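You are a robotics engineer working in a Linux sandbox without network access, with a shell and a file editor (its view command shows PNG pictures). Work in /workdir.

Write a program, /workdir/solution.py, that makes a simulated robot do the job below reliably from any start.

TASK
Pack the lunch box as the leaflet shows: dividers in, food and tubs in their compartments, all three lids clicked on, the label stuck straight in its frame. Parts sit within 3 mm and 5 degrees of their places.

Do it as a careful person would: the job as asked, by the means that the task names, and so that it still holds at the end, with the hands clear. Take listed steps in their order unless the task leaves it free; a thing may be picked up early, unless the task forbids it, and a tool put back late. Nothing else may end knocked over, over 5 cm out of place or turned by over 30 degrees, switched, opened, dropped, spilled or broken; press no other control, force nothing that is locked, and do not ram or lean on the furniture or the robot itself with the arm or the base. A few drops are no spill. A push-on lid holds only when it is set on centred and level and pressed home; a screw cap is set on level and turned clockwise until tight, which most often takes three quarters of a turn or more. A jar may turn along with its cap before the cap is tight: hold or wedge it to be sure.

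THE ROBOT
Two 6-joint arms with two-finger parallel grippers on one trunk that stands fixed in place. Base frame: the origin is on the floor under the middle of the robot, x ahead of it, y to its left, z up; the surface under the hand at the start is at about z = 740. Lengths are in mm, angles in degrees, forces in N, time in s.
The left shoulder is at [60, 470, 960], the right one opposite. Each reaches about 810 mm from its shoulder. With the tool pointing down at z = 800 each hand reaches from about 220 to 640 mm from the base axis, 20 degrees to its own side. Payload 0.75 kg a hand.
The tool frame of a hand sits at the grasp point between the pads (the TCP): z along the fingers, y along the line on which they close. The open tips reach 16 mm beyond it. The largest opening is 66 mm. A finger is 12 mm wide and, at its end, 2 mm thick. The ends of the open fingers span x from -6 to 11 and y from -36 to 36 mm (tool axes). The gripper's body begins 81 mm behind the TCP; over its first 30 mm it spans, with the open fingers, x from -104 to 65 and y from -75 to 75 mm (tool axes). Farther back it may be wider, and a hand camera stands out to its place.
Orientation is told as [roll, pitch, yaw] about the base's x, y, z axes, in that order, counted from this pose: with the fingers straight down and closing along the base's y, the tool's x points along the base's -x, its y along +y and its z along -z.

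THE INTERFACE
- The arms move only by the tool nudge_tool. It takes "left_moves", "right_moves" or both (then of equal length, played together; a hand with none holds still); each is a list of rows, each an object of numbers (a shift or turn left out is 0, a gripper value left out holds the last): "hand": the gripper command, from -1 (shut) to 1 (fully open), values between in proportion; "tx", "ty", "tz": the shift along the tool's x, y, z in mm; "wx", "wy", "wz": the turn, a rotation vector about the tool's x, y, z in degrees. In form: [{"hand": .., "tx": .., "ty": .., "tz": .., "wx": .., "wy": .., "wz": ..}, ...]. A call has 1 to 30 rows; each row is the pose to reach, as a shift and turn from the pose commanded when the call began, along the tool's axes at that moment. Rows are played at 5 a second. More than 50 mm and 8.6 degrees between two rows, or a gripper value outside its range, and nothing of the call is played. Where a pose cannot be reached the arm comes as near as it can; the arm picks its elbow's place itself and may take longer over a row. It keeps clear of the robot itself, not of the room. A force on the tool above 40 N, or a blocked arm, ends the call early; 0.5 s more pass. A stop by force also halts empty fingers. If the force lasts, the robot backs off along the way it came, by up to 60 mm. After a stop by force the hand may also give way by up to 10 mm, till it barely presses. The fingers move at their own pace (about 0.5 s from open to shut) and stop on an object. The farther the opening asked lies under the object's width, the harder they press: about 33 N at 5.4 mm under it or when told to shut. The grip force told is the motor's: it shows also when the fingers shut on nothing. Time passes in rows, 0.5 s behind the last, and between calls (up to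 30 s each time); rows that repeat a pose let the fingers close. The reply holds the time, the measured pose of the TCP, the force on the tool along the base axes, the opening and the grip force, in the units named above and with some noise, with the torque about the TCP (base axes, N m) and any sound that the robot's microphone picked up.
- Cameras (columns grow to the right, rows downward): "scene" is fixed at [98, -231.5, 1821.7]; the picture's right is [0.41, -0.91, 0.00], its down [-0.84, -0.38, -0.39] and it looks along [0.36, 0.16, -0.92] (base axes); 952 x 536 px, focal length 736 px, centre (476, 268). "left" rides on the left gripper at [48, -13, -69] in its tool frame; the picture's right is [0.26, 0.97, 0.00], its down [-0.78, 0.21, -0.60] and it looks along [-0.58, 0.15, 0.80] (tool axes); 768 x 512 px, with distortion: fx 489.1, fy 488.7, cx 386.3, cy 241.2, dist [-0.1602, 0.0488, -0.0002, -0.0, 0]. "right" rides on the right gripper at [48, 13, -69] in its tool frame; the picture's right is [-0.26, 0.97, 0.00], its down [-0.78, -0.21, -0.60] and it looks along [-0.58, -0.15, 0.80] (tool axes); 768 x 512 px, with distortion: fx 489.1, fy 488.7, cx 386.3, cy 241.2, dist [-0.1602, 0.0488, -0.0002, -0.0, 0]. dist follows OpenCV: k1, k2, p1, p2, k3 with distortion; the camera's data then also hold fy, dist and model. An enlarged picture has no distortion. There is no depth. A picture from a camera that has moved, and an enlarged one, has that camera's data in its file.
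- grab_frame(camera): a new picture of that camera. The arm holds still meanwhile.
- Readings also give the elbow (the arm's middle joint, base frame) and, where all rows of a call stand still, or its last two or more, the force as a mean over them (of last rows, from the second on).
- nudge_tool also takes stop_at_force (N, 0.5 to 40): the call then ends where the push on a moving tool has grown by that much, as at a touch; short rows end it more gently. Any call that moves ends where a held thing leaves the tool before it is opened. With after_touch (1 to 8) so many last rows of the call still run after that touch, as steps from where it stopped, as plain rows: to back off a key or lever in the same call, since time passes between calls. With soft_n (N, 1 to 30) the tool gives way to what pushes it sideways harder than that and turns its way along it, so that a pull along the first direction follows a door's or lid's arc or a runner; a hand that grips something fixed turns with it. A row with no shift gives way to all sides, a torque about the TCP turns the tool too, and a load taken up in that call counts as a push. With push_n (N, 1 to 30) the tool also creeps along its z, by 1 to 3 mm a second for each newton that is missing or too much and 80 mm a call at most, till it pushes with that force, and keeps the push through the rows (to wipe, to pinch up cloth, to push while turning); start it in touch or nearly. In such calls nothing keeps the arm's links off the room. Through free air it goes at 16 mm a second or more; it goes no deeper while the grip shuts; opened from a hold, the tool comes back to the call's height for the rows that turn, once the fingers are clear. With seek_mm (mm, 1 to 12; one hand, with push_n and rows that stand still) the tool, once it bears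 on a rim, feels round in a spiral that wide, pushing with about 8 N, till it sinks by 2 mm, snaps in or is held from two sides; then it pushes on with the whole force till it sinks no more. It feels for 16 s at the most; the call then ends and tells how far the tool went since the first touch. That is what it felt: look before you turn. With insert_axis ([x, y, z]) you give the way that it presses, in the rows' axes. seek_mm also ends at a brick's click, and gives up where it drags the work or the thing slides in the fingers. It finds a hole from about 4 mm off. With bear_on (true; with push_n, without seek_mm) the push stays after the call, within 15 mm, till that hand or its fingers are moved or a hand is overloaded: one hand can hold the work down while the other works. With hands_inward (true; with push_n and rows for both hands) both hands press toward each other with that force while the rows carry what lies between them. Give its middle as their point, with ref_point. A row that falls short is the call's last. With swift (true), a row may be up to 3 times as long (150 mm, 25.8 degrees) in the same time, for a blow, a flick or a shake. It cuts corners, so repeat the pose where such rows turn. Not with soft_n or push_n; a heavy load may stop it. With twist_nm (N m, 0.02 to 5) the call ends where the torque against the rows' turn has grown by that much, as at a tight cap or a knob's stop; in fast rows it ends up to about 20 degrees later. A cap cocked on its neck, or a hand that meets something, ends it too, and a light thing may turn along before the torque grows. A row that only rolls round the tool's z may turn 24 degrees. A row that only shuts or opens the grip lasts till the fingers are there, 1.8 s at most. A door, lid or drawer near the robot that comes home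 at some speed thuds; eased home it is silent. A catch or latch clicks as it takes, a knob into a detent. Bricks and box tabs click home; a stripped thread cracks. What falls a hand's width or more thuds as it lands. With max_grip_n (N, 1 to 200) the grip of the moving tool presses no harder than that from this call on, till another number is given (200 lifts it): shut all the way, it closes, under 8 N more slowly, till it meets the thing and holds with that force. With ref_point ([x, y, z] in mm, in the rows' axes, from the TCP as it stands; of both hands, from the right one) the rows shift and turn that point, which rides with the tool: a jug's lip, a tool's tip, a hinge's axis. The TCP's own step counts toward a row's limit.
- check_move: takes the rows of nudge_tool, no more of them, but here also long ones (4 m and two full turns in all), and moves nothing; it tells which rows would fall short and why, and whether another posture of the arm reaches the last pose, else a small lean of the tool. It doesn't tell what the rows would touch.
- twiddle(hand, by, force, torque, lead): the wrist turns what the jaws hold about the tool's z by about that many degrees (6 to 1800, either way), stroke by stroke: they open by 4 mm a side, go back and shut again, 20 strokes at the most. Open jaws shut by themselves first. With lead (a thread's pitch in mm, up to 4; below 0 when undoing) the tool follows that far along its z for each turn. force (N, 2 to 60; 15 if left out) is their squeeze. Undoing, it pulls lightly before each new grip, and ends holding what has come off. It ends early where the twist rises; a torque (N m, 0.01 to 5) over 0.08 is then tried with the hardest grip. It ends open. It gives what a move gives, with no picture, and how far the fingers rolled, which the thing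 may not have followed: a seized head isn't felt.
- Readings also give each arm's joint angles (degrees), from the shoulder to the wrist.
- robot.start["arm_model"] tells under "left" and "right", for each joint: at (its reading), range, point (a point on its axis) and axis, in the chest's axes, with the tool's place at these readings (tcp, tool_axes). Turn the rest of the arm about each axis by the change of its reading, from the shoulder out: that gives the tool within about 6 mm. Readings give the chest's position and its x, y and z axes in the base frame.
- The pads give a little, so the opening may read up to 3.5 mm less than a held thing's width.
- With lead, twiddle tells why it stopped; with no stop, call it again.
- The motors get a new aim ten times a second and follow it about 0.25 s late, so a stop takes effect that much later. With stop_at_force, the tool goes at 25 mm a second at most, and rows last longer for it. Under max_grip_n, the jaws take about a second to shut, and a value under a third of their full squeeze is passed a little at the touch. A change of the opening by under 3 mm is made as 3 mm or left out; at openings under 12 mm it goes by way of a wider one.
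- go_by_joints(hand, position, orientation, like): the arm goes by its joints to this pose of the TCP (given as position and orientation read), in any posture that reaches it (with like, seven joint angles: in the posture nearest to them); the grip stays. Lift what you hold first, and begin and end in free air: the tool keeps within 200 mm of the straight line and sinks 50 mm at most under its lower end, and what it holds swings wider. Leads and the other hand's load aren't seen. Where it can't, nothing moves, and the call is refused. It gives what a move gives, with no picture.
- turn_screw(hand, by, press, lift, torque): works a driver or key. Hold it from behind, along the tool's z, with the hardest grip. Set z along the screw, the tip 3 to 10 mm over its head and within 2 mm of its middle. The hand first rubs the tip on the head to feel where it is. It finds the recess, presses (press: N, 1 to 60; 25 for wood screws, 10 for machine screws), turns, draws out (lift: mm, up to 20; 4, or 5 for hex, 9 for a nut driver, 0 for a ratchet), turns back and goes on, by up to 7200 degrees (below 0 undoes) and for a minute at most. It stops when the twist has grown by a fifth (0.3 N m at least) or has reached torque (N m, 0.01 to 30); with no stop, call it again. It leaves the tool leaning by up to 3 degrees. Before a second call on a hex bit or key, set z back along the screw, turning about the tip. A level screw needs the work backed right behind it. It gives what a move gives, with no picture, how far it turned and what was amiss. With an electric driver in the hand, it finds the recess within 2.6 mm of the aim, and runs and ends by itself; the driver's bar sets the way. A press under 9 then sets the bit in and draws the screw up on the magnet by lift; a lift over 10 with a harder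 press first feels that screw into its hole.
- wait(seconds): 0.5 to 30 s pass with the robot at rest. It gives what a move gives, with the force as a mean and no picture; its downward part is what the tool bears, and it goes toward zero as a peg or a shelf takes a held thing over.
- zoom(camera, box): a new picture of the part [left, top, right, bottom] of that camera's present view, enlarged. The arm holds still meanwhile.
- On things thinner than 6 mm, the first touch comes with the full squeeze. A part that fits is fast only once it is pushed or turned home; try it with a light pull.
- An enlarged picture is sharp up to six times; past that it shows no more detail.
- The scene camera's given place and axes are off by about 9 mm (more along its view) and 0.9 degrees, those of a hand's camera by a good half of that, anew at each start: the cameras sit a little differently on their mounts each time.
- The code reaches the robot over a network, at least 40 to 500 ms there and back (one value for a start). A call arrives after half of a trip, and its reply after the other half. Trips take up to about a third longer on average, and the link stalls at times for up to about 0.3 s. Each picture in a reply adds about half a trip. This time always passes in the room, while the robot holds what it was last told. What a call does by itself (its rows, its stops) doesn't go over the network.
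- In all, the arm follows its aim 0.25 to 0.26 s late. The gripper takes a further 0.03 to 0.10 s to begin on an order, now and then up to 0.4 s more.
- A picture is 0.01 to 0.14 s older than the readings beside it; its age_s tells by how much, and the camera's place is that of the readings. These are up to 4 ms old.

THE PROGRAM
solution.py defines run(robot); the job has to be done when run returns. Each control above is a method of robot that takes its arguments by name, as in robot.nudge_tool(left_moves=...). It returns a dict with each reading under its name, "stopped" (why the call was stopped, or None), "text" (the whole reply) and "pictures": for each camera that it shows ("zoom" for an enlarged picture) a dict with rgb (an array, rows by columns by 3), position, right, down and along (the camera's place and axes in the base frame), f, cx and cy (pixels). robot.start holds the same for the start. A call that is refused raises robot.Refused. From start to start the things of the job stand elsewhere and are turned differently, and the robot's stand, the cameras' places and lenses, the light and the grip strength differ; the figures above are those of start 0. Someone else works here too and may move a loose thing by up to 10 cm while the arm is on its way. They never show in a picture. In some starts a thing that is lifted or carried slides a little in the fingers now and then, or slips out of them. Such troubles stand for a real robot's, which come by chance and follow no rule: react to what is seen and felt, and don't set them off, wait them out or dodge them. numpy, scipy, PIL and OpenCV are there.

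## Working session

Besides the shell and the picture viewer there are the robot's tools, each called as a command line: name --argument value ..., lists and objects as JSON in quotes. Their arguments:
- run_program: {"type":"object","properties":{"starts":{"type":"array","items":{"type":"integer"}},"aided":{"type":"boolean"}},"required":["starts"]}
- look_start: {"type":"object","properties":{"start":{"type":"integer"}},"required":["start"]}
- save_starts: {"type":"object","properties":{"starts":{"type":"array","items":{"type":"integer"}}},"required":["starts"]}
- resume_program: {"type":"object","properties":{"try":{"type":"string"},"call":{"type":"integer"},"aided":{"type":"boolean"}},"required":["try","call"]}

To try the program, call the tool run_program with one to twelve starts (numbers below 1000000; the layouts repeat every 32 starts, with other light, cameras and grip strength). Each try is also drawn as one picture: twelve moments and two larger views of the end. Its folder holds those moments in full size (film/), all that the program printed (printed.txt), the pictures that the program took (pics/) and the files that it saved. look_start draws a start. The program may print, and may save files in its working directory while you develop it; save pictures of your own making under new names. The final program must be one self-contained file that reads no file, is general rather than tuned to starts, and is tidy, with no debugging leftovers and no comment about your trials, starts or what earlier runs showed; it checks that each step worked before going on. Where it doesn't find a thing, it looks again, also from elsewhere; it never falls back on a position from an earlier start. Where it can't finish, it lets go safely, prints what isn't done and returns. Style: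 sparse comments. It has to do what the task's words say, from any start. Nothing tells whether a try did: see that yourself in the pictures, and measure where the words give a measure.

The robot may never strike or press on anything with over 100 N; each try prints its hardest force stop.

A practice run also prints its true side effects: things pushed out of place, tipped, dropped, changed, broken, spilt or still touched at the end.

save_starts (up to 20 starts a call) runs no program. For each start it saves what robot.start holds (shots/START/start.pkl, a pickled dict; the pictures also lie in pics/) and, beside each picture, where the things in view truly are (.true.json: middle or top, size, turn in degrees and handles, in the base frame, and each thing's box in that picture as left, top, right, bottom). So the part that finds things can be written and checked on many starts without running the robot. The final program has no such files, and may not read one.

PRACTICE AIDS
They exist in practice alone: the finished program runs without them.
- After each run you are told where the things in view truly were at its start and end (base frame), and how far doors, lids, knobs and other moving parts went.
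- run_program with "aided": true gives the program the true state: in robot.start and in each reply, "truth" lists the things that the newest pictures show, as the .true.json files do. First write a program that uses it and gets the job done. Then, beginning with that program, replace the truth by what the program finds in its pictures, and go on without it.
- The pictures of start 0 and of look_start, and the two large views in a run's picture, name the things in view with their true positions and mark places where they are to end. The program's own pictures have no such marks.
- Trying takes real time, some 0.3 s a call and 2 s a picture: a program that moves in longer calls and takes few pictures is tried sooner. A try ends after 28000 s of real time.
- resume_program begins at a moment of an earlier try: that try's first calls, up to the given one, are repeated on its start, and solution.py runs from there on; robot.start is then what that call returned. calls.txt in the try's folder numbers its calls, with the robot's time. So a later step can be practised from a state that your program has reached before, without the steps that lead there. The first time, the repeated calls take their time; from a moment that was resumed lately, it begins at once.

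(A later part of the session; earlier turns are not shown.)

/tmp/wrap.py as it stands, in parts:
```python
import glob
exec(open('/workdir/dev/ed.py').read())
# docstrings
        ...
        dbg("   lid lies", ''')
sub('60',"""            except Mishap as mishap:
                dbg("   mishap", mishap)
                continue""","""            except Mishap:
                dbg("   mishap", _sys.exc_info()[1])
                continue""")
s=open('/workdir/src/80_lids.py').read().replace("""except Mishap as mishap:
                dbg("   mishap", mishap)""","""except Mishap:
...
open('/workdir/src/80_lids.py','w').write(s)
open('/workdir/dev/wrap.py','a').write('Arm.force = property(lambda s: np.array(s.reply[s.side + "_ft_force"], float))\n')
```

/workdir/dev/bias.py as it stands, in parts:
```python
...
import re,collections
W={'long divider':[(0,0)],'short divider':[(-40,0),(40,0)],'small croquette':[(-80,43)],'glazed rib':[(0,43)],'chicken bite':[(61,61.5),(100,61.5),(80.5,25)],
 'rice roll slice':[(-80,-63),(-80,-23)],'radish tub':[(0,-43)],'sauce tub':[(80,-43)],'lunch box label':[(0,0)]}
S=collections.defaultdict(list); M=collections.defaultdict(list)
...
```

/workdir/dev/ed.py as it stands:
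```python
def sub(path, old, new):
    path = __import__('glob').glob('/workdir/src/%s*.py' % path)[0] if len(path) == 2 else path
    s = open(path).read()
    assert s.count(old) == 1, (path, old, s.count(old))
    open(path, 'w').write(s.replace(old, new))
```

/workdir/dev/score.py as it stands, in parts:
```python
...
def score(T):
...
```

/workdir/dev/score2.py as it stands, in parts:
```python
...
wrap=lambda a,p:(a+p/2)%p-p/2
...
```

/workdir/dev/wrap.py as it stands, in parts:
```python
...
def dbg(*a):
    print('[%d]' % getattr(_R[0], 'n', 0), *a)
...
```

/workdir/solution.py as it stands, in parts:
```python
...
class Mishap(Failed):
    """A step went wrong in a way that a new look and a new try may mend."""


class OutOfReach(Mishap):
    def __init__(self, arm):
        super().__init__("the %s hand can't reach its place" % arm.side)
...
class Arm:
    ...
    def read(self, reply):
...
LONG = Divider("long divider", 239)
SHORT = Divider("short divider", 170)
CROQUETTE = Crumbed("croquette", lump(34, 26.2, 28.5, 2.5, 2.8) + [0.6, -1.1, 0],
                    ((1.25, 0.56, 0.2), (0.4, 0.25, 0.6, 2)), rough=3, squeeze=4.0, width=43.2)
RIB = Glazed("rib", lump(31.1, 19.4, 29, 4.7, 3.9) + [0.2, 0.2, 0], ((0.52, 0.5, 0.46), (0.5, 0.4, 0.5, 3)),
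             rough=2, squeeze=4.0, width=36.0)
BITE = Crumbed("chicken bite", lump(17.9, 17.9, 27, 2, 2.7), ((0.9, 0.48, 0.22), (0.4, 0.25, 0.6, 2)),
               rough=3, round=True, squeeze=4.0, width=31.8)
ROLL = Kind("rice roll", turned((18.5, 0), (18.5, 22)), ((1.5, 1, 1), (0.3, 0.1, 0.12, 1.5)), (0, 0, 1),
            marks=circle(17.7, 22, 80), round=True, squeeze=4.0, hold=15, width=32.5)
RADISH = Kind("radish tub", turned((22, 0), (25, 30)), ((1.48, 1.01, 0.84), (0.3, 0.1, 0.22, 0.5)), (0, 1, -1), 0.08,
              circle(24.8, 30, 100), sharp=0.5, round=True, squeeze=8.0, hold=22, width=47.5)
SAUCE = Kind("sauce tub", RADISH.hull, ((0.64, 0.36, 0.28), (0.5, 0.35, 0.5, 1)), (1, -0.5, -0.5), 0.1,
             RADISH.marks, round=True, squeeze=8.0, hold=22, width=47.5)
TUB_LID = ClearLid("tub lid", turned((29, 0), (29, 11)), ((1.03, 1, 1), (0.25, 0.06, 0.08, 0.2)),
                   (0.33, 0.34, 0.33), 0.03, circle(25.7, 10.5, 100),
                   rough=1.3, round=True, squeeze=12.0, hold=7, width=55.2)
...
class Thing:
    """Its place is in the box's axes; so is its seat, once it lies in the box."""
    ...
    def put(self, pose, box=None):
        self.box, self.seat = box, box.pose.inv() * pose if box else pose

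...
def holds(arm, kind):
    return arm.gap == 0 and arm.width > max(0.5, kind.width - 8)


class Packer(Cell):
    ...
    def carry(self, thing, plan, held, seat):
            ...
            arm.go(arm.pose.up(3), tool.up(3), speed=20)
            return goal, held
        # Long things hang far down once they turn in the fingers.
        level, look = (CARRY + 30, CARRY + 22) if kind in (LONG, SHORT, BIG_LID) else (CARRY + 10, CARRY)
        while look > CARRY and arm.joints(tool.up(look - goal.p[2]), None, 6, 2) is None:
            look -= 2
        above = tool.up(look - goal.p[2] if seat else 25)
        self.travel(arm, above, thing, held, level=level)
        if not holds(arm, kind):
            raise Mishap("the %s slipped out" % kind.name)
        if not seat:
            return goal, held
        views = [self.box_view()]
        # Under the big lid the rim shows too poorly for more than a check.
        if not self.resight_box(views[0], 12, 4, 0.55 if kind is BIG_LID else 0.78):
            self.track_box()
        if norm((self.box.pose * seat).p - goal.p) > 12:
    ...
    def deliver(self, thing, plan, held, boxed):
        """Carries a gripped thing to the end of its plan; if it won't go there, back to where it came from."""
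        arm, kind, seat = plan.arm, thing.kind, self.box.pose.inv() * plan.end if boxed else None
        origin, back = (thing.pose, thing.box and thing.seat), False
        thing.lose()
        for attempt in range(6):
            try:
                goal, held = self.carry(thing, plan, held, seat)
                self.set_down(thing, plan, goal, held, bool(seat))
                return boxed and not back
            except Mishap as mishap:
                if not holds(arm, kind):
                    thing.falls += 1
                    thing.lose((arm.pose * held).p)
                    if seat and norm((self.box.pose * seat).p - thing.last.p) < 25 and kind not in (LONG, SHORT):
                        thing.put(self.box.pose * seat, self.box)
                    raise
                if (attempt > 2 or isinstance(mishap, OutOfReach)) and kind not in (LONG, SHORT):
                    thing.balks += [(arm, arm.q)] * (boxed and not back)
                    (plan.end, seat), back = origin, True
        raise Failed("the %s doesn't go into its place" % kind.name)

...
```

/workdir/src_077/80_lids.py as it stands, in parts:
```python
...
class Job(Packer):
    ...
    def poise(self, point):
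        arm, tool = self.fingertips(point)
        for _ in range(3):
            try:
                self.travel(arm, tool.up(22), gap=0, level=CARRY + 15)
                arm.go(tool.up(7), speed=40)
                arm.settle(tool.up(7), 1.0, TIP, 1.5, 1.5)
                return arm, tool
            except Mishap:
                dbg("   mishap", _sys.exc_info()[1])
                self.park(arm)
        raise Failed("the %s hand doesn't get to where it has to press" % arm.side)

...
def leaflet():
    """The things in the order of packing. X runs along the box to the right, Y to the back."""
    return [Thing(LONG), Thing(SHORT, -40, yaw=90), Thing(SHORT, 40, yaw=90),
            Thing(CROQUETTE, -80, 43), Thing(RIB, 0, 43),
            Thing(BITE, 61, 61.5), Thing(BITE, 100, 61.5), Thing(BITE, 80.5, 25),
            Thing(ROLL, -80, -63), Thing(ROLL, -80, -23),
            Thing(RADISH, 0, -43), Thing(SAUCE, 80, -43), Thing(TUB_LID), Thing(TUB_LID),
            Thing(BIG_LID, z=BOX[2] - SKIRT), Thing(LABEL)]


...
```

```bash
cd /workdir && python3 - <<'EOF'
exec(open('dev/ed.py').read())
sub('80',"""    return [Thing(LONG), Thing(SHORT, -40, yaw=90), Thing(SHORT, 40, yaw=90),
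            Thing(CROQUETTE, -80, 43), Thing(RIB, 0, 43),
            Thing(BITE, 61, 61.5), Thing(BITE, 100, 61.5), Thing(BITE, 80.5, 25),
            Thing(ROLL, -80, -63), Thing(ROLL, -80, -23),
            Thing(RADISH, 0, -43), Thing(SAUCE, 80, -43), Thing(TUB_LID), Thing(TUB_LID),""",
"""    return [Thing(LONG), Thing(SHORT, -40.5, yaw=90), Thing(SHORT, 40.5, yaw=90),
            Thing(CROQUETTE, -81, 43.5), Thing(RIB, 0, 43.5),
            Thing(BITE, 61.5, 61.3), Thing(BITE, 100.5, 61.3), Thing(BITE, 81, 25.3),
            Thing(ROLL, -81, -63.5), Thing(ROLL, -81, -23.5),
            Thing(RADISH, 0, -43.5), Thing(SAUCE, 81, -43.5), Thing(TUB_LID), Thing(TUB_LID),""")
sub('10','''    """A step went wrong in a way that a new look and a new try may mend."""
''','''    """A step went wrong in a way that a new look and a new try may mend."""

    def report(self):
        print("Trying again: %s." % self)
''')
sub('70',"""                dbg("   mishap", mishap)
                if not holds(arm, kind):""","""                if not holds(arm, kind):""")
sub('70',"""                        thing.put(self.box.pose * seat, self.box)
                    raise
""","""                        thing.put(self.box.pose * seat, self.box)
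                    raise Mishap("the %s slipped out" % kind.name) from mishap
                mishap.report()
""")
sub('70',"""                dbg("   mishap", mishap)
                spotted =""","""                mishap.report()
                spotted =""")
sub('60',"""            except Mishap:
                dbg("   mishap", _sys.exc_info()[1])
                continue""","""            except Mishap as mishap:
                mishap.report()""")
s=open('src/80_lids.py').read().replace("""except Mishap:
                dbg("   mishap", _sys.exc_info()[1])""","""except Mishap as mishap:
                mishap.report()""")
open('src/80_lids.py','w').write(s)
open('dev/wrap.py','a').write('Mishap.report = lambda s: dbg("   mishap", s)\n')
import re
for f in ('dev/score.py','dev/score2.py','dev/bias.py'):
    s=open(f).read()
    for a,b in (('(-40,0),(40,0)','(-40.5,0),(40.5,0)'),('(-80,43)','(-81,43.5)'),('(0,43)','(0,43.5)'),('(61,61.5),(100,61.5),(80.5,25)','(61.5,61.5),(100.5,61.5),(81,25.5)'),('(-80,-63),(-80,-23)','(-81,-63.5),(-81,-23.5)'),('(0,-43)','(0,-43.5)'),('(80,-43)','(81,-43.5)')): s=s.replace(a,b)
    open(f,'w').write(s)
EOF
dev/build.sh final && python3 dev/lint.py 120; diff final_077.py solution.py; echo "077 against the corrected places:"; python3 dev/score2.py dev/e077.txt
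```

```text
undefined set()
2624 lines; long: [] over120: 0
25a26,28
>     def report(self):
>         print("Trying again: %s." % self)
> 
1495,1496c1498,1499
<             except Mishap:
<                 continue
---
>             except Mishap as mishap:
>                 mishap.report()
2190c2193,2194
<                     raise
---
>                     raise Mishap("the %s slipped out" % kind.name) from mishap
>                 mishap.report()
2211a2216
>                 mishap.report()
2330c2335,2336
<             except Mishap:
---
>             except Mishap as mishap:
>                 mishap.report()
2561c2567,2568
<             except Mishap:
---
>             except Mishap as mishap:
>                 mishap.report()
2601,2605c2608,2612
<     return [Thing(LONG), Thing(SHORT, -40, yaw=90), Thing(SHORT, 40, yaw=90),
<             Thing(CROQUETTE, -80, 43), Thing(RIB, 0, 43),
<             Thing(BITE, 61, 61.5), Thing(BITE, 100, 61.5), Thing(BITE, 80.5, 25),
<             Thing(ROLL, -80, -63), Thing(ROLL, -80, -23),
<             Thing(RADISH, 0, -43), Thing(SAUCE, 80, -43), Thing(TUB_LID), Thing(TUB_LID),
---
>     return [Thing(LONG), Thing(SHORT, -40.5, yaw=90), Thing(SHORT, 40.5, yaw=90),
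>             Thing(CROQUETTE, -81, 43.5), Thing(RIB, 0, 43.5),
>             Thing(BITE, 61.5, 61.3), Thing(BITE, 100.5, 61.3), Thing(BITE, 81, 25.3),
>             Thing(ROLL, -81, -63.5), Thing(ROLL, -81, -23.5),
>             Thing(RADISH, 0, -43.5), Thing(SAUCE, 81, -43.5), Thing(TUB_LID), Thing(TUB_LID),
077 against the corrected places:
400 worst as rounded 2.2 roll; best box pose 1.7 [] angle 0.0
401 worst as rounded 2.7 bite; best box pose 2.5 [('bite', [-1.2, -1.8]), ('bite', [-2.5, -0.4])] angle 1.0
402 worst as rounded 2.9 bite; best box pose 2.6 [('bite', [-2.3, 1.1]), ('bite', [-2.1, -1.4])] angle 1.0
403 worst as rounded 2.3 roll; best box pose 2.0 [] angle 1.0
404 worst as rounded 2.2 sauce; best box pose 1.9 [] angle 1.0
405 worst as rounded 2.0 sauce; best box pose 1.9 [] angle 1.0
406 worst as rounded 3.2 roll; best box pose 3.0 [('roll', [2.6, 1.5]), ('bite', [-2.0, 1.1])] angle 0.0
407 worst as rounded 2.1 rib; best box pose 1.7 [] angle 1.0
408 worst as rounded 2.7 rib; best box pose 2.4 [('rib', [-0.6, -2.3]), ('roll', [2.0, -0.8]), ('bite', [-1.7, 1.2]), ('bite', [-2.0, -0.7])] angle 1.0
409 worst as rounded 2.9 bite; best box pose 2.3 [('bite', [-2.0, 1.2])] angle 1.0
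410 worst as rounded 2.6 rib; best box pose 2.4 [('croq', [1.8, -0.9]), ('rib', [0.8, -2.3]), ('roll', [0.5, 2.1])] angle 1.0
411 worst as rounded 3.0 bite; best box pose 2.2 [('bite', [-1.9, 1.1])] angle 1.0
```

run_program --starts '[412,413,414,415,416,417,418,419,420,421,422,423]' --aided false

```text
start 412: the program ran to its end; ended at 1397 s after 791 calls; force stops 0; side effects: none; picture: runs/079_start412/film.png
truly, at the start (base frame, mm): cream lunch box middle [445.0, -180.0, 765.0], turned -94.0 degrees; long divider middle [658.0, -179.0, 766.0], turned -79.0 degrees; short divider middle [589.0, -192.0, 766.0], turned -79.0 degrees; short divider middle [624.0, -185.0, 766.0], turned -79.0 degrees; small croquette middle [420.0, 229.0, 759.0], turned -88.0 degrees; glazed rib middle [423.0, 129.0, 758.0], turned -88.0 degrees; rice roll slice middle [425.0, 34.0, 755.0], turned -88.0 degrees; rice roll slice middle [349.0, 32.0, 755.0], turned -88.0 degrees; chicken bite middle [342.0, 231.0, 758.0], turned -88.0 degrees; chicken bite middle [344.0, 164.0, 758.0], turned -88.0 degrees; chicken bite middle [346.0, 97.0, 758.0], turned -88.0 degrees; radish tub middle [533.0, 138.0, 755.0], turned 92.0 degrees; sauce tub middle [540.0, 289.0, 755.0], turned -85.0 degrees; lunch box label middle [592.0, -438.0, 815.0], turned -124.0 degrees; round tub lid middle [665.0, 98.0, 745.0], turned 118.0 degrees; round tub lid middle [606.0, 199.0, 745.0], turned 85.0 degrees
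truly, at the end (base frame, mm): cream lunch box middle [436.0, -185.0, 765.0], turned -94.0 degrees; long divider middle [436.0, -185.0, 764.0], turned -94.0 degrees; short divider middle [439.0, -145.0, 764.0], turned -4.0 degrees; short divider middle [433.0, -225.0, 764.0], turned -4.0 degrees; small croquette middle [485.0, -106.0, 759.0], turned -94.0 degrees; glazed rib middle [479.0, -189.0, 758.0], turned -94.0 degrees; rice roll slice middle [417.0, -102.0, 755.0], turned -138.0 degrees; rice roll slice middle [379.0, -99.0, 755.0], turned -89.0 degrees; chicken bite middle [492.0, -250.0, 758.0], turned -168.0 degrees; chicken bite middle [488.0, -291.0, 758.0], turned -128.0 degrees; chicken bite middle [454.0, -268.0, 758.0], turned -139.0 degrees; radish tub middle [392.0, -182.0, 759.0], turned 58.0 degrees; sauce tub middle [386.0, -262.0, 759.0], turned -163.0 degrees; lunch box label middle [436.0, -185.0, 793.0], turned -94.0 degrees; round tub lid middle [392.0, -182.0, 773.0], turned 84.0 degrees; round tub lid middle [386.0, -262.0, 773.0], turned 11.0 degrees
Trying again: the chicken bite isn't where it was.
The lunch box is packed, closed and labelled.

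start 413: the program ran to its end; ended at 2229 s after 1011 calls; force stops 0; side effects: none; picture: runs/079_start413/film.png
truly, at the start (base frame, mm): cream lunch box middle [358.0, -126.0, 765.0], turned -90.0 degrees; long divider middle [599.0, -224.0, 766.0], turned -85.0 degrees; short divider middle [529.0, -230.0, 766.0], turned -85.0 degrees; short divider middle [564.0, -227.0, 766.0], turned -85.0 degrees; small croquette middle [353.0, 287.0, 759.0], turned -88.0 degrees; glazed rib middle [356.0, 187.0, 758.0], turned -88.0 degrees; rice roll slice middle [359.0, 92.0, 755.0], turned -88.0 degrees; rice roll slice middle [283.0, 89.0, 755.0], turned -88.0 degrees; chicken bite middle [275.0, 289.0, 758.0], turned -88.0 degrees; chicken bite middle [277.0, 222.0, 758.0], turned -88.0 degrees; chicken bite middle [279.0, 155.0, 758.0], turned -88.0 degrees; radish tub middle [545.0, 1.0, 755.0], turned 113.0 degrees; sauce tub middle [708.0, 229.0, 755.0], turned 126.0 degrees; lunch box label middle [561.0, -462.0, 815.0], turned -66.0 degrees; round tub lid middle [616.0, 262.0, 745.0], turned 107.0 degrees; round tub lid middle [483.0, 132.0, 745.0], turned 56.0 degrees
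truly, at the end (base frame, mm): cream lunch box middle [348.0, -135.0, 765.0], turned -90.0 degrees; long divider middle [348.0, -136.0, 764.0], turned -90.0 degrees; short divider middle [348.0, -176.0, 764.0], turned 0.0 degrees; short divider middle [348.0, -95.0, 764.0], turned 0.0 degrees; small croquette middle [391.0, -54.0, 759.0], turned -91.0 degrees; glazed rib middle [391.0, -135.0, 758.0], turned 90.0 degrees; rice roll slice middle [324.0, -55.0, 755.0], turned -89.0 degrees; rice roll slice middle [285.0, -55.0, 755.0], turned -89.0 degrees; chicken bite middle [372.0, -216.0, 758.0], turned -180.0 degrees; chicken bite middle [409.0, -197.0, 758.0], turned -101.0 degrees; chicken bite middle [410.0, -238.0, 758.0], turned -94.0 degrees; radish tub middle [304.0, -136.0, 759.0], turned 129.0 degrees; sauce tub middle [304.0, -216.0, 759.0], turned 34.0 degrees; lunch box label middle [349.0, -136.0, 793.0], turned -90.0 degrees; round tub lid middle [304.0, -216.0, 773.0], turned 104.0 degrees; round tub lid middle [304.0, -136.0, 773.0], turned 26.0 degrees
Trying again: the left hand met something on its way down.
Trying again: the rib isn't where it was.
The lunch box is packed, closed and labelled.

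start 414: the program ran to its end; ended at 1352 s after 746 calls; force stops 0; side effects: none; picture: runs/079_start414/film.png
truly, at the start (base frame, mm): cream lunch box middle [334.0, -187.0, 765.0], turned -81.0 degrees; long divider middle [594.0, -144.0, 766.0], turned -91.0 degrees; short divider middle [524.0, -143.0, 766.0], turned -91.0 degrees; short divider middle [559.0, -143.0, 766.0], turned -91.0 degrees; small croquette middle [327.0, 267.0, 759.0], turned -89.0 degrees; glazed rib middle [328.0, 167.0, 758.0], turned -89.0 degrees; rice roll slice middle [329.0, 72.0, 755.0], turned -89.0 degrees; rice roll slice middle [253.0, 71.0, 755.0], turned -89.0 degrees; chicken bite middle [249.0, 271.0, 758.0], turned -89.0 degrees; chicken bite middle [250.0, 204.0, 758.0], turned -89.0 degrees; chicken bite middle [251.0, 137.0, 758.0], turned -89.0 degrees; radish tub middle [447.0, 41.0, 755.0], turned 89.0 degrees; sauce tub middle [425.0, 175.0, 755.0], turned 168.0 degrees; lunch box label middle [503.0, -381.0, 815.0], turned -85.0 degrees; round tub lid middle [605.0, 157.0, 745.0], turned 7.0 degrees; round tub lid middle [527.0, 1.0, 745.0], turned -105.0 degrees
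truly, at the end (base frame, mm): cream lunch box middle [334.0, -183.0, 765.0], turned -79.0 degrees; long divider middle [334.0, -183.0, 764.0], turned -79.0 degrees; short divider middle [341.0, -223.0, 764.0], turned -169.0 degrees; short divider middle [326.0, -143.0, 764.0], turned 11.0 degrees; small croquette middle [361.0, -96.0, 759.0], turned -79.0 degrees; glazed rib middle [375.0, -175.0, 758.0], turned -79.0 degrees; rice roll slice middle [294.0, -107.0, 755.0], turned -125.0 degrees; rice roll slice middle [255.0, -116.0, 755.0], turned -93.0 degrees; chicken bite middle [405.0, -232.0, 758.0], turned -110.0 degrees; chicken bite middle [412.0, -270.0, 758.0], turned -129.0 degrees; chicken bite middle [372.0, -259.0, 758.0], turned 171.0 degrees; radish tub middle [291.0, -192.0, 759.0], turned 54.0 degrees; sauce tub middle [306.0, -270.0, 759.0], turned 165.0 degrees; lunch box label middle [333.0, -182.0, 793.0], turned -79.0 degrees; round tub lid middle [291.0, -192.0, 773.0], turned -42.0 degrees; round tub lid middle [306.0, -270.0, 773.0], turned -34.0 degrees
The lunch box is packed, closed and labelled.

start 415: the program ran to its end; ended at 1385 s after 769 calls; force stops 0; side effects: none; picture: runs/079_start415/film.png
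truly, at the start (base frame, mm): cream lunch box middle [313.0, -39.0, 765.0], turned -91.0 degrees; long divider middle [588.0, -81.0, 766.0], turned -88.0 degrees; short divider middle [518.0, -83.0, 766.0], turned -88.0 degrees; short divider middle [553.0, -82.0, 766.0], turned -88.0 degrees; small croquette middle [295.0, 384.0, 759.0], turned -84.0 degrees; glazed rib middle [306.0, 285.0, 758.0], turned -84.0 degrees; rice roll slice middle [316.0, 190.0, 755.0], turned -84.0 degrees; rice roll slice middle [241.0, 182.0, 755.0], turned -84.0 degrees; chicken bite middle [217.0, 380.0, 758.0], turned -84.0 degrees; chicken bite middle [224.0, 313.0, 758.0], turned -84.0 degrees; chicken bite middle [232.0, 247.0, 758.0], turned -84.0 degrees; radish tub middle [539.0, 278.0, 755.0], turned -69.0 degrees; sauce tub middle [457.0, 340.0, 755.0], turned -73.0 degrees; lunch box label middle [447.0, -344.0, 815.0], turned -73.0 degrees; round tub lid middle [545.0, 97.0, 745.0], turned 8.0 degrees; round tub lid middle [430.0, 184.0, 745.0], turned -163.0 degrees
truly, at the end (base frame, mm): cream lunch box middle [310.0, -32.0, 765.0], turned -91.0 degrees; long divider middle [310.0, -32.0, 764.0], turned -91.0 degrees; short divider middle [310.0, -73.0, 764.0], turned -1.0 degrees; short divider middle [311.0, 8.0, 764.0], turned 179.0 degrees; small croquette middle [355.0, 47.0, 759.0], turned -91.0 degrees; glazed rib middle [353.0, -33.0, 758.0], turned -90.0 degrees; rice roll slice middle [287.0, 48.0, 755.0], turned -87.0 degrees; rice roll slice middle [248.0, 49.0, 755.0], turned -82.0 degrees; chicken bite middle [333.0, -114.0, 758.0], turned -38.0 degrees; chicken bite middle [370.0, -132.0, 758.0], turned -38.0 degrees; chicken bite middle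 [371.0, -96.0, 758.0], turned -88.0 degrees; radish tub middle [267.0, -31.0, 759.0], turned -117.0 degrees; sauce tub middle [266.0, -112.0, 759.0], turned -123.0 degrees; lunch box label middle [311.0, -33.0, 793.0], turned -91.0 degrees; round tub lid middle [266.0, -112.0, 773.0], turned -8.0 degrees; round tub lid middle [267.0, -31.0, 773.0], turned 171.0 degrees
Trying again: the fingers missed the rice roll.
Trying again: the left hand met something on its way down.
The lunch box is packed, closed and labelled.

start 416: the program ran to its end; ended at 1698 s after 882 calls; force stops 0; side effects: none; picture: runs/079_start416/film.png
truly, at the start (base frame, mm): cream lunch box middle [429.0, -148.0, 765.0], turned -93.0 degrees; long divider middle [673.0, -145.0, 766.0], turned -76.0 degrees; short divider middle [605.0, -161.0, 766.0], turned -76.0 degrees; short divider middle [639.0, -153.0, 766.0], turned -76.0 degrees; small croquette middle [427.0, 293.0, 759.0], turned -95.0 degrees; glazed rib middle [420.0, 193.0, 758.0], turned -95.0 degrees; rice roll slice middle [412.0, 98.0, 755.0], turned -95.0 degrees; rice roll slice middle [336.0, 104.0, 755.0], turned -95.0 degrees; chicken bite middle [350.0, 303.0, 758.0], turned -95.0 degrees; chicken bite middle [345.0, 237.0, 758.0], turned -95.0 degrees; chicken bite middle [339.0, 170.0, 758.0], turned -95.0 degrees; radish tub middle [718.0, 197.0, 755.0], turned 111.0 degrees; sauce tub middle [575.0, 186.0, 755.0], turned 140.0 degrees; lunch box label middle [577.0, -442.0, 815.0], turned -83.0 degrees; round tub lid middle [609.0, 66.0, 745.0], turned 114.0 degrees; round tub lid middle [578.0, 283.0, 745.0], turned -166.0 degrees
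truly, at the end (base frame, mm): cream lunch box middle [417.0, -156.0, 765.0], turned -94.0 degrees; long divider middle [417.0, -156.0, 764.0], turned -94.0 degrees; short divider middle [420.0, -116.0, 764.0], turned -4.0 degrees; short divider middle [414.0, -196.0, 764.0], turned -4.0 degrees; small croquette middle [466.0, -78.0, 759.0], turned -94.0 degrees; glazed rib middle [461.0, -159.0, 758.0], turned -93.0 degrees; rice roll slice middle [399.0, -74.0, 755.0], turned -124.0 degrees; rice roll slice middle [359.0, -71.0, 755.0], turned -121.0 degrees; chicken bite middle [438.0, -238.0, 758.0], turned -167.0 degrees; chicken bite middle [471.0, -261.0, 758.0], turned -113.0 degrees; chicken bite middle [473.0, -222.0, 758.0], turned -160.0 degrees; radish tub middle [373.0, -154.0, 759.0], turned 46.0 degrees; sauce tub middle [367.0, -233.0, 759.0], turned 121.0 degrees; lunch box label middle [416.0, -156.0, 793.0], turned -94.0 degrees; round tub lid middle [373.0, -154.0, 773.0], turned 79.0 degrees; round tub lid middle [367.0, -233.0, 773.0], turned 129.0 degrees
Trying again: the fingers missed the long divider.
The lunch box is packed, closed and labelled.

start 417: the program ran to its end; ended at 1706 s after 911 calls; force stops 0; side effects: none; picture: runs/079_start417/film.png
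truly, at the start (base frame, mm): cream lunch box middle [331.0, -161.0, 765.0], turned -104.0 degrees; long divider middle [563.0, -192.0, 766.0], turned -79.0 degrees; short divider middle [494.0, -206.0, 766.0], turned -79.0 degrees; short divider middle [529.0, -199.0, 766.0], turned -79.0 degrees; small croquette middle [302.0, 250.0, 759.0], turned -90.0 degrees; glazed rib middle [303.0, 150.0, 758.0], turned -90.0 degrees; rice roll slice middle [304.0, 54.0, 755.0], turned -90.0 degrees; rice roll slice middle [228.0, 54.0, 755.0], turned -90.0 degrees; chicken bite middle [225.0, 253.0, 758.0], turned -90.0 degrees; chicken bite middle [225.0, 186.0, 758.0], turned -90.0 degrees; chicken bite middle [225.0, 119.0, 758.0], turned -90.0 degrees; radish tub middle [399.0, 78.0, 755.0], turned 167.0 degrees; sauce tub middle [495.0, 86.0, 755.0], turned -13.0 degrees; lunch box label middle [494.0, -418.0, 815.0], turned -94.0 degrees; round tub lid middle [534.0, -22.0, 745.0], turned 98.0 degrees; round tub lid middle [498.0, 228.0, 745.0], turned -130.0 degrees
truly, at the end (base frame, mm): cream lunch box middle [327.0, -168.0, 765.0], turned -104.0 degrees; long divider middle [326.0, -168.0, 764.0], turned -104.0 degrees; short divider middle [316.0, -207.0, 764.0], turned -14.0 degrees; short divider middle [336.0, -129.0, 764.0], turned -14.0 degrees; small croquette middle [388.0, -99.0, 759.0], turned -104.0 degrees; glazed rib middle [369.0, -177.0, 758.0], turned -104.0 degrees; rice roll slice middle [283.0, -74.0, 755.0], turned -92.0 degrees; rice roll slice middle [323.0, -84.0, 755.0], turned -97.0 degrees; chicken bite middle [331.0, -252.0, 758.0], turned -91.0 degrees; chicken bite middle [370.0, -240.0, 758.0], turned -27.0 degrees; chicken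 bite middle [361.0, -279.0, 758.0], turned -28.0 degrees; radish tub middle [284.0, -157.0, 759.0], turned 152.0 degrees; sauce tub middle [263.0, -236.0, 759.0], turned -74.0 degrees; lunch box label middle [326.0, -168.0, 793.0], turned -104.0 degrees; round tub lid middle [284.0, -157.0, 773.0], turned 145.0 degrees; round tub lid middle [263.0, -236.0, 773.0], turned -170.0 degrees
Trying again: the big lid isn't where it was.
Trying again: the big lid isn't where it was.
Trying again: the big lid isn't where it was.
Trying again: the big lid isn't where it was.
The lunch box is packed, closed and labelled.

start 418: the program ran to its end; ended at 1295 s after 773 calls; force stops 0; side effects: none; picture: runs/079_start418/film.png
truly, at the start (base frame, mm): cream lunch box middle [348.0, -179.0, 765.0], turned -86.0 degrees; long divider middle [564.0, -134.0, 766.0], turned -89.0 degrees; short divider middle [494.0, -136.0, 766.0], turned -89.0 degrees; short divider middle [529.0, -135.0, 766.0], turned -89.0 degrees; small croquette middle [323.0, 278.0, 759.0], turned -85.0 degrees; glazed rib middle [332.0, 178.0, 758.0], turned -85.0 degrees; rice roll slice middle [340.0, 83.0, 755.0], turned -85.0 degrees; rice roll slice middle [264.0, 77.0, 755.0], turned -85.0 degrees; chicken bite middle [245.0, 276.0, 758.0], turned -85.0 degrees; chicken bite middle [251.0, 209.0, 758.0], turned -85.0 degrees; chicken bite middle [256.0, 142.0, 758.0], turned -85.0 degrees; radish tub middle [486.0, 236.0, 755.0], turned 91.0 degrees; sauce tub middle [589.0, 236.0, 755.0], turned -17.0 degrees; lunch box label middle [482.0, -386.0, 815.0], turned -101.0 degrees; round tub lid middle [452.0, 28.0, 745.0], turned -165.0 degrees; round tub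 lid middle [547.0, 131.0, 745.0], turned 150.0 degrees
truly, at the end (base frame, mm): cream lunch box middle [348.0, -174.0, 765.0], turned -85.0 degrees; long divider middle [348.0, -174.0, 764.0], turned -85.0 degrees; short divider middle [351.0, -214.0, 764.0], turned -175.0 degrees; short divider middle [345.0, -134.0, 764.0], turned -175.0 degrees; small croquette middle [384.0, -91.0, 759.0], turned -85.0 degrees; glazed rib middle [391.0, -170.0, 758.0], turned -86.0 degrees; rice roll slice middle [319.0, -96.0, 755.0], turned -140.0 degrees; rice roll slice middle [278.0, -98.0, 755.0], turned -60.0 degrees; chicken bite middle [380.0, -253.0, 758.0], turned -158.0 degrees; chicken bite middle [418.0, -269.0, 758.0], turned -94.0 degrees; chicken bite middle [415.0, -231.0, 758.0], turned -140.0 degrees; radish tub middle [306.0, -177.0, 759.0], turned 50.0 degrees; sauce tub middle [311.0, -259.0, 759.0], turned -70.0 degrees; lunch box label middle [348.0, -175.0, 793.0], turned -85.0 degrees; round tub lid middle [311.0, -259.0, 773.0], turned 124.0 degrees; round tub lid middle [306.0, -177.0, 773.0], turned 111.0 degrees
The lunch box is packed, closed and labelled.

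start 419: the program ran to its end; ended at 1576 s after 689 calls; force stops 0; side effects: none; picture: runs/079_start419/film.png
truly, at the start (base frame, mm): cream lunch box middle [380.0, -140.0, 765.0], turned -99.0 degrees; long divider middle [607.0, -226.0, 766.0], turned -88.0 degrees; short divider middle [537.0, -228.0, 766.0], turned -88.0 degrees; short divider middle [572.0, -227.0, 766.0], turned -88.0 degrees; small croquette middle [359.0, 273.0, 759.0], turned -92.0 degrees; glazed rib middle [357.0, 174.0, 758.0], turned -92.0 degrees; rice roll slice middle [353.0, 78.0, 755.0], turned -92.0 degrees; rice roll slice middle [277.0, 81.0, 755.0], turned -92.0 degrees; chicken bite middle [282.0, 280.0, 758.0], turned -92.0 degrees; chicken bite middle [280.0, 213.0, 758.0], turned -92.0 degrees; chicken bite middle [278.0, 146.0, 758.0], turned -92.0 degrees; radish tub middle [505.0, 194.0, 755.0], turned -68.0 degrees; sauce tub middle [561.0, 46.0, 755.0], turned 173.0 degrees; lunch box label middle [540.0, -425.0, 815.0], turned -112.0 degrees; round tub lid middle [528.0, 312.0, 745.0], turned -113.0 degrees; round tub lid middle [672.0, 137.0, 745.0], turned -16.0 degrees
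truly, at the end (base frame, mm): cream lunch box middle [378.0, -131.0, 765.0], turned -99.0 degrees; long divider middle [378.0, -131.0, 764.0], turned -99.0 degrees; short divider middle [372.0, -171.0, 764.0], turned -9.0 degrees; short divider middle [384.0, -91.0, 764.0], turned -9.0 degrees; small croquette middle [433.0, -58.0, 759.0], turned -99.0 degrees; glazed rib middle [420.0, -137.0, 758.0], turned -99.0 degrees; rice roll slice middle [368.0, -48.0, 755.0], turned -85.0 degrees; rice roll slice middle [328.0, -40.0, 755.0], turned -91.0 degrees; chicken bite middle [428.0, -200.0, 758.0], turned 155.0 degrees; chicken bite middle [390.0, -215.0, 758.0], turned -133.0 degrees; chicken bite middle [422.0, -240.0, 758.0], turned -179.0 degrees; radish tub middle [334.0, -123.0, 759.0], turned -75.0 degrees; sauce tub middle [322.0, -205.0, 759.0], turned 77.0 degrees; lunch box label middle [377.0, -131.0, 793.0], turned -99.0 degrees; round tub lid middle [322.0, -205.0, 773.0], turned -136.0 degrees; round tub lid middle [334.0, -123.0, 773.0], turned -100.0 degrees
Trying again: the rib isn't where it was.
The lunch box is packed, closed and labelled.

start 420: the program ran to its end; ended at 1663 s after 875 calls; force stops 0; side effects: none; picture: runs/079_start420/film.png
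truly, at the start (base frame, mm): cream lunch box middle [316.0, -143.0, 765.0], turned -82.0 degrees; long divider middle [538.0, -154.0, 766.0], turned -100.0 degrees; short divider middle [470.0, -141.0, 766.0], turned -100.0 degrees; short divider middle [504.0, -147.0, 766.0], turned -100.0 degrees; small croquette middle [317.0, 264.0, 759.0], turned -92.0 degrees; glazed rib middle [315.0, 164.0, 758.0], turned -92.0 degrees; rice roll slice middle [311.0, 69.0, 755.0], turned -92.0 degrees; rice roll slice middle [235.0, 71.0, 755.0], turned -92.0 degrees; chicken bite middle [240.0, 271.0, 758.0], turned -92.0 degrees; chicken bite middle [238.0, 204.0, 758.0], turned -92.0 degrees; chicken bite middle [236.0, 137.0, 758.0], turned -92.0 degrees; radish tub middle [460.0, 238.0, 755.0], turned -2.0 degrees; sauce tub middle [415.0, 39.0, 755.0], turned -176.0 degrees; lunch box label middle [455.0, -418.0, 815.0], turned -97.0 degrees; round tub lid middle [500.0, 58.0, 745.0], turned -180.0 degrees; round tub lid middle [572.0, 284.0, 745.0], turned 103.0 degrees
truly, at the end (base frame, mm): cream lunch box middle [324.0, -127.0, 765.0], turned -81.0 degrees; long divider middle [324.0, -127.0, 764.0], turned -81.0 degrees; short divider middle [330.0, -168.0, 764.0], turned -171.0 degrees; short divider middle [318.0, -87.0, 764.0], turned -171.0 degrees; small croquette middle [355.0, -39.0, 759.0], turned -81.0 degrees; glazed rib middle [366.0, -122.0, 758.0], turned -80.0 degrees; rice roll slice middle [289.0, -51.0, 755.0], turned -90.0 degrees; rice roll slice middle [250.0, -58.0, 755.0], turned -92.0 degrees; chicken bite middle [393.0, -178.0, 758.0], turned -174.0 degrees; chicken bite middle [360.0, -204.0, 758.0], turned -65.0 degrees;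 chicken bite middle [401.0, -217.0, 758.0], turned -128.0 degrees; radish tub middle [282.0, -134.0, 759.0], turned -24.0 degrees; sauce tub middle [293.0, -214.0, 759.0], turned -108.0 degrees; lunch box label middle [325.0, -127.0, 793.0], turned -81.0 degrees; round tub lid middle [282.0, -134.0, 773.0], turned 145.0 degrees; round tub lid middle [293.0, -214.0, 773.0], turned 65.0 degrees
Trying again: the long divider doesn't meet the wall.
Trying again: the right hand met something on its way down.
Trying again: the right hand met something on its way down.
The lunch box is packed, closed and labelled.

start 421: the program ran to its end; ended at 1288 s after 685 calls; force stops 1, the hardest at 41 N; side effects: lb label is still touched; picture: runs/079_start421/film.png
truly, at the start (base frame, mm): cream lunch box middle [299.0, -238.0, 765.0], turned -85.0 degrees; long divider middle [515.0, -206.0, 766.0], turned -102.0 degrees; short divider middle [446.0, -192.0, 766.0], turned -102.0 degrees; short divider middle [480.0, -199.0, 766.0], turned -102.0 degrees; small croquette middle [338.0, 209.0, 759.0], turned -84.0 degrees; glazed rib middle [349.0, 109.0, 758.0], turned -84.0 degrees; rice roll slice middle [358.0, 14.0, 755.0], turned -84.0 degrees; rice roll slice middle [282.0, 7.0, 755.0], turned -84.0 degrees; chicken bite middle [261.0, 205.0, 758.0], turned -84.0 degrees; chicken bite middle [267.0, 139.0, 758.0], turned -84.0 degrees; chicken bite middle [274.0, 72.0, 758.0], turned -84.0 degrees; radish tub middle [622.0, 123.0, 755.0], turned 12.0 degrees; sauce tub middle [474.0, 216.0, 755.0], turned -62.0 degrees; lunch box label middle [508.0, -510.0, 815.0], turned -89.0 degrees; round tub lid middle [488.0, 2.0, 745.0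], turned -18.0 degrees; round tub lid middle [518.0, 116.0, 745.0], turned -173.0 degrees
truly, at the end (base frame, mm): cream lunch box middle [307.0, -234.0, 765.0], turned -85.0 degrees; long divider middle [307.0, -234.0, 764.0], turned -85.0 degrees; short divider middle [311.0, -274.0, 764.0], turned -175.0 degrees; short divider middle [303.0, -193.0, 764.0], turned -175.0 degrees; small croquette middle [342.0, -149.0, 759.0], turned -85.0 degrees; glazed rib middle [350.0, -230.0, 758.0], turned -85.0 degrees; rice roll slice middle [276.0, -154.0, 755.0], turned -94.0 degrees; rice roll slice middle [238.0, -160.0, 755.0], turned -59.0 degrees; chicken bite middle [378.0, -328.0, 758.0], turned -106.0 degrees; chicken bite middle [340.0, -313.0, 758.0], turned -122.0 degrees; chicken bite middle [372.0, -289.0, 758.0], turned -138.0 degrees; radish tub middle [264.0, -238.0, 759.0], turned -26.0 degrees; sauce tub middle [272.0, -318.0, 759.0], turned -115.0 degrees; lunch box label middle [272.0, -530.0, 1035.0], turned 165.0 degrees; round tub lid middle [264.0, -238.0, 773.0], turned 48.0 degrees; round tub lid middle [272.0, -318.0, 773.0], turned 133.0 degrees
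Trying again: the right hand was stopped.
Trying again: the label isn't seen over its frame.
Trying again: the label isn't seen over its frame.
Trying again: the label isn't seen over its frame.
Not finished: the label isn't on the lid. Still to do: label.

start 422: the program ran to its end; ended at 1701 s after 890 calls; force stops 0; side effects: none; picture: runs/079_start422/film.png
truly, at the start (base frame, mm): cream lunch box middle [335.0, -204.0, 765.0], turned 92.0 degrees; long divider middle [559.0, -286.0, 766.0], turned -92.0 degrees; short divider middle [489.0, -284.0, 766.0], turned -92.0 degrees; short divider middle [524.0, -285.0, 766.0], turned -92.0 degrees; small croquette middle [359.0, 224.0, 759.0], turned -90.0 degrees; glazed rib middle [359.0, 124.0, 758.0], turned -90.0 degrees; rice roll slice middle [358.0, 28.0, 755.0], turned -90.0 degrees; rice roll slice middle [282.0, 29.0, 755.0], turned -90.0 degrees; chicken bite middle [281.0, 228.0, 758.0], turned -90.0 degrees; chicken bite middle [281.0, 161.0, 758.0], turned -90.0 degrees; chicken bite middle [281.0, 94.0, 758.0], turned -90.0 degrees; radish tub middle [652.0, 78.0, 755.0], turned 30.0 degrees; sauce tub middle [536.0, 21.0, 755.0], turned -64.0 degrees; lunch box label middle [467.0, -553.0, 815.0], turned -95.0 degrees; round tub lid middle [494.0, 148.0, 745.0], turned -21.0 degrees; round tub lid middle [586.0, 206.0, 745.0], turned 152.0 degrees
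truly, at the end (base frame, mm): cream lunch box middle [330.0, -199.0, 765.0], turned 94.0 degrees; long divider middle [330.0, -199.0, 764.0], turned -86.0 degrees; short divider middle [333.0, -239.0, 764.0], turned -176.0 degrees; short divider middle [327.0, -159.0, 764.0], turned -176.0 degrees; small croquette middle [368.0, -114.0, 759.0], turned -84.0 degrees; glazed rib middle [372.0, -195.0, 758.0], turned -85.0 degrees; rice roll slice middle [301.0, -120.0, 755.0], turned -86.0 degrees; rice roll slice middle [260.0, -122.0, 755.0], turned -99.0 degrees; chicken bite middle [362.0, -277.0, 758.0], turned -169.0 degrees; chicken bite middle [399.0, -294.0, 758.0], turned 89.0 degrees; chicken bite middle [395.0, -254.0, 758.0], turned -131.0 degrees; radish tub middle [288.0, -202.0, 759.0], turned -101.0 degrees; sauce tub middle [294.0, -284.0, 759.0], turned -103.0 degrees; lunch box label middle [330.0, -199.0, 793.0], turned -86.0 degrees; round tub lid middle [294.0, -284.0, 773.0], turned -77.0 degrees; round tub lid middle [288.0, -202.0, 773.0], turned 111.0 degrees
Trying again: the chicken bite slipped out.
Trying again: the chicken bite isn't where it was.
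Trying again: the fingers missed the radish tub.
The lunch box is packed, closed and labelled.

start 423: the program ran to its end; ended at 1675 s after 849 calls; force stops 0; side effects: none; picture: runs/079_start423/film.png
truly, at the start (base frame, mm): cream lunch box middle [362.0, -85.0, 765.0], turned -103.0 degrees; long divider middle [627.0, -139.0, 766.0], turned -77.0 degrees; short divider middle [559.0, -156.0, 766.0], turned -77.0 degrees; short divider middle [593.0, -148.0, 766.0], turned -77.0 degrees; small croquette middle [349.0, 328.0, 759.0], turned -90.0 degrees; glazed rib middle [350.0, 228.0, 758.0], turned -90.0 degrees; rice roll slice middle [350.0, 133.0, 755.0], turned -90.0 degrees; rice roll slice middle [274.0, 132.0, 755.0], turned -90.0 degrees; chicken bite middle [271.0, 332.0, 758.0], turned -90.0 degrees; chicken bite middle [271.0, 265.0, 758.0], turned -90.0 degrees; chicken bite middle [272.0, 198.0, 758.0], turned -90.0 degrees; radish tub middle [543.0, 24.0, 755.0], turned 165.0 degrees; sauce tub middle [470.0, 97.0, 755.0], turned 90.0 degrees; lunch box label middle [596.0, -443.0, 815.0], turned -76.0 degrees; round tub lid middle [610.0, 113.0, 745.0], turned 3.0 degrees; round tub lid middle [680.0, 216.0, 745.0], turned 85.0 degrees
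truly, at the end (base frame, mm): cream lunch box middle [352.0, -77.0, 765.0], turned -104.0 degrees; long divider middle [352.0, -76.0, 764.0], turned -104.0 degrees; short divider middle [342.0, -116.0, 764.0], turned -14.0 degrees; short divider middle [362.0, -37.0, 764.0], turned -14.0 degrees; small croquette middle [414.0, -9.0, 759.0], turned -105.0 degrees; glazed rib middle [394.0, -86.0, 758.0], turned -104.0 degrees; rice roll slice middle [348.0, 8.0, 755.0], turned -104.0 degrees; rice roll slice middle [310.0, 18.0, 755.0], turned -91.0 degrees; chicken bite middle [388.0, -188.0, 758.0], turned -32.0 degrees; chicken bite middle [356.0, -162.0, 758.0], turned -117.0 degrees; chicken bite middle [397.0, -151.0, 758.0], turned 1.0 degrees; radish tub middle [309.0, -66.0, 759.0], turned 151.0 degrees; sauce tub middle [291.0, -144.0, 759.0], turned 91.0 degrees; lunch box label middle [353.0, -76.0, 793.0], turned -104.0 degrees; round tub lid middle [291.0, -144.0, 773.0], turned -25.0 degrees; round tub lid middle [309.0, -66.0, 773.0], turned -6.0 degrees
Trying again: the chicken bite isn't where it was.
Trying again: the fingers missed the tub lid.
Trying again: the fingers missed the tub lid.
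The lunch box is packed, closed and labelled.
```

```bash
cd /workdir && cp -r src src_079 && cp solution.py final_079.py && ls runs/079_start421 runs/079_start421/film | head -60 && cat runs/079_start421/printed.txt && tail -60 runs/079_start421/calls.txt | cut -c1-220
```

```text
runs/079_start421:
calls.txt
film
film.png
pics
printed.txt
solution.py

runs/079_start421/film:
00_0s.png
01_33s.png
02_79s.png
03_135s.png
04_218s.png
05_306s.png
06_403s.png
07_568s.png
08_785s.png
09_969s.png
10_1134s.png
11_1288s.png
Trying again: the right hand was stopped.
Trying again: the label isn't seen over its frame.
Trying again: the label isn't seen over its frame.
Trying again: the label isn't seen over its frame.
Not finished: the label isn't on the lid. Still to do: label.
626 1176.8 s nudge_tool
627 1178.0 s nudge_tool
628 1179.2 s nudge_tool
629 1180.2 s nudge_tool
630 1181.7 s nudge_tool
631 1185.4 s nudge_tool
632 1185.6 s zoom
633 1187.9 s nudge_tool
634 1188.0 s zoom
635 1192.6 s nudge_tool
636 1193.6 s nudge_tool
637 1194.8 s go_by_joints
638 1197.0 s nudge_tool
639 1197.1 s grab_frame
640 1200.5 s nudge_tool
641 1201.5 s nudge_tool
642 1203.4 s nudge_tool
643 1204.8 s go_by_joints
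644 1208.1 s nudge_tool
645 1208.3 s zoom
646 1210.6 s nudge_tool
647 1210.7 s zoom
648 1215.3 s nudge_tool
649 1216.3 s nudge_tool
650 1217.6 s go_by_joints
651 1219.8 s nudge_tool
652 1219.9 s grab_frame
653 1223.2 s nudge_tool
654 1225.7 s nudge_tool
655 1226.7 s nudge_tool
656 1229.3 s nudge_tool
657 1231.5 s nudge_tool
658 1232.7 s go_by_joints
659 1234.3 s nudge_tool
660 1237.2 s nudge_tool
661 1237.3 s grab_frame
662 1239.4 s nudge_tool
663 1241.8 s nudge_tool
664 1241.9 s grab_frame
665 1247.5 s nudge_tool
666 1247.8 s zoom
667 1249.7 s nudge_tool
668 1249.9 s zoom
669 1254.1 s nudge_tool
670 1257.2 s nudge_tool
671 1257.3 s grab_frame
672 1259.2 s nudge_tool
673 1261.8 s nudge_tool
674 1261.9 s grab_frame
675 1267.4 s nudge_tool
676 1267.6 s zoom
677 1269.8 s nudge_tool
678 1269.9 s zoom
679 1274.3 s nudge_tool
680 1277.4 s nudge_tool
681 1277.5 s grab_frame
682 1279.6 s nudge_tool
683 1282.0 s nudge_tool
684 1282.1 s grab_frame
685 1287.7 s nudge_tool
```

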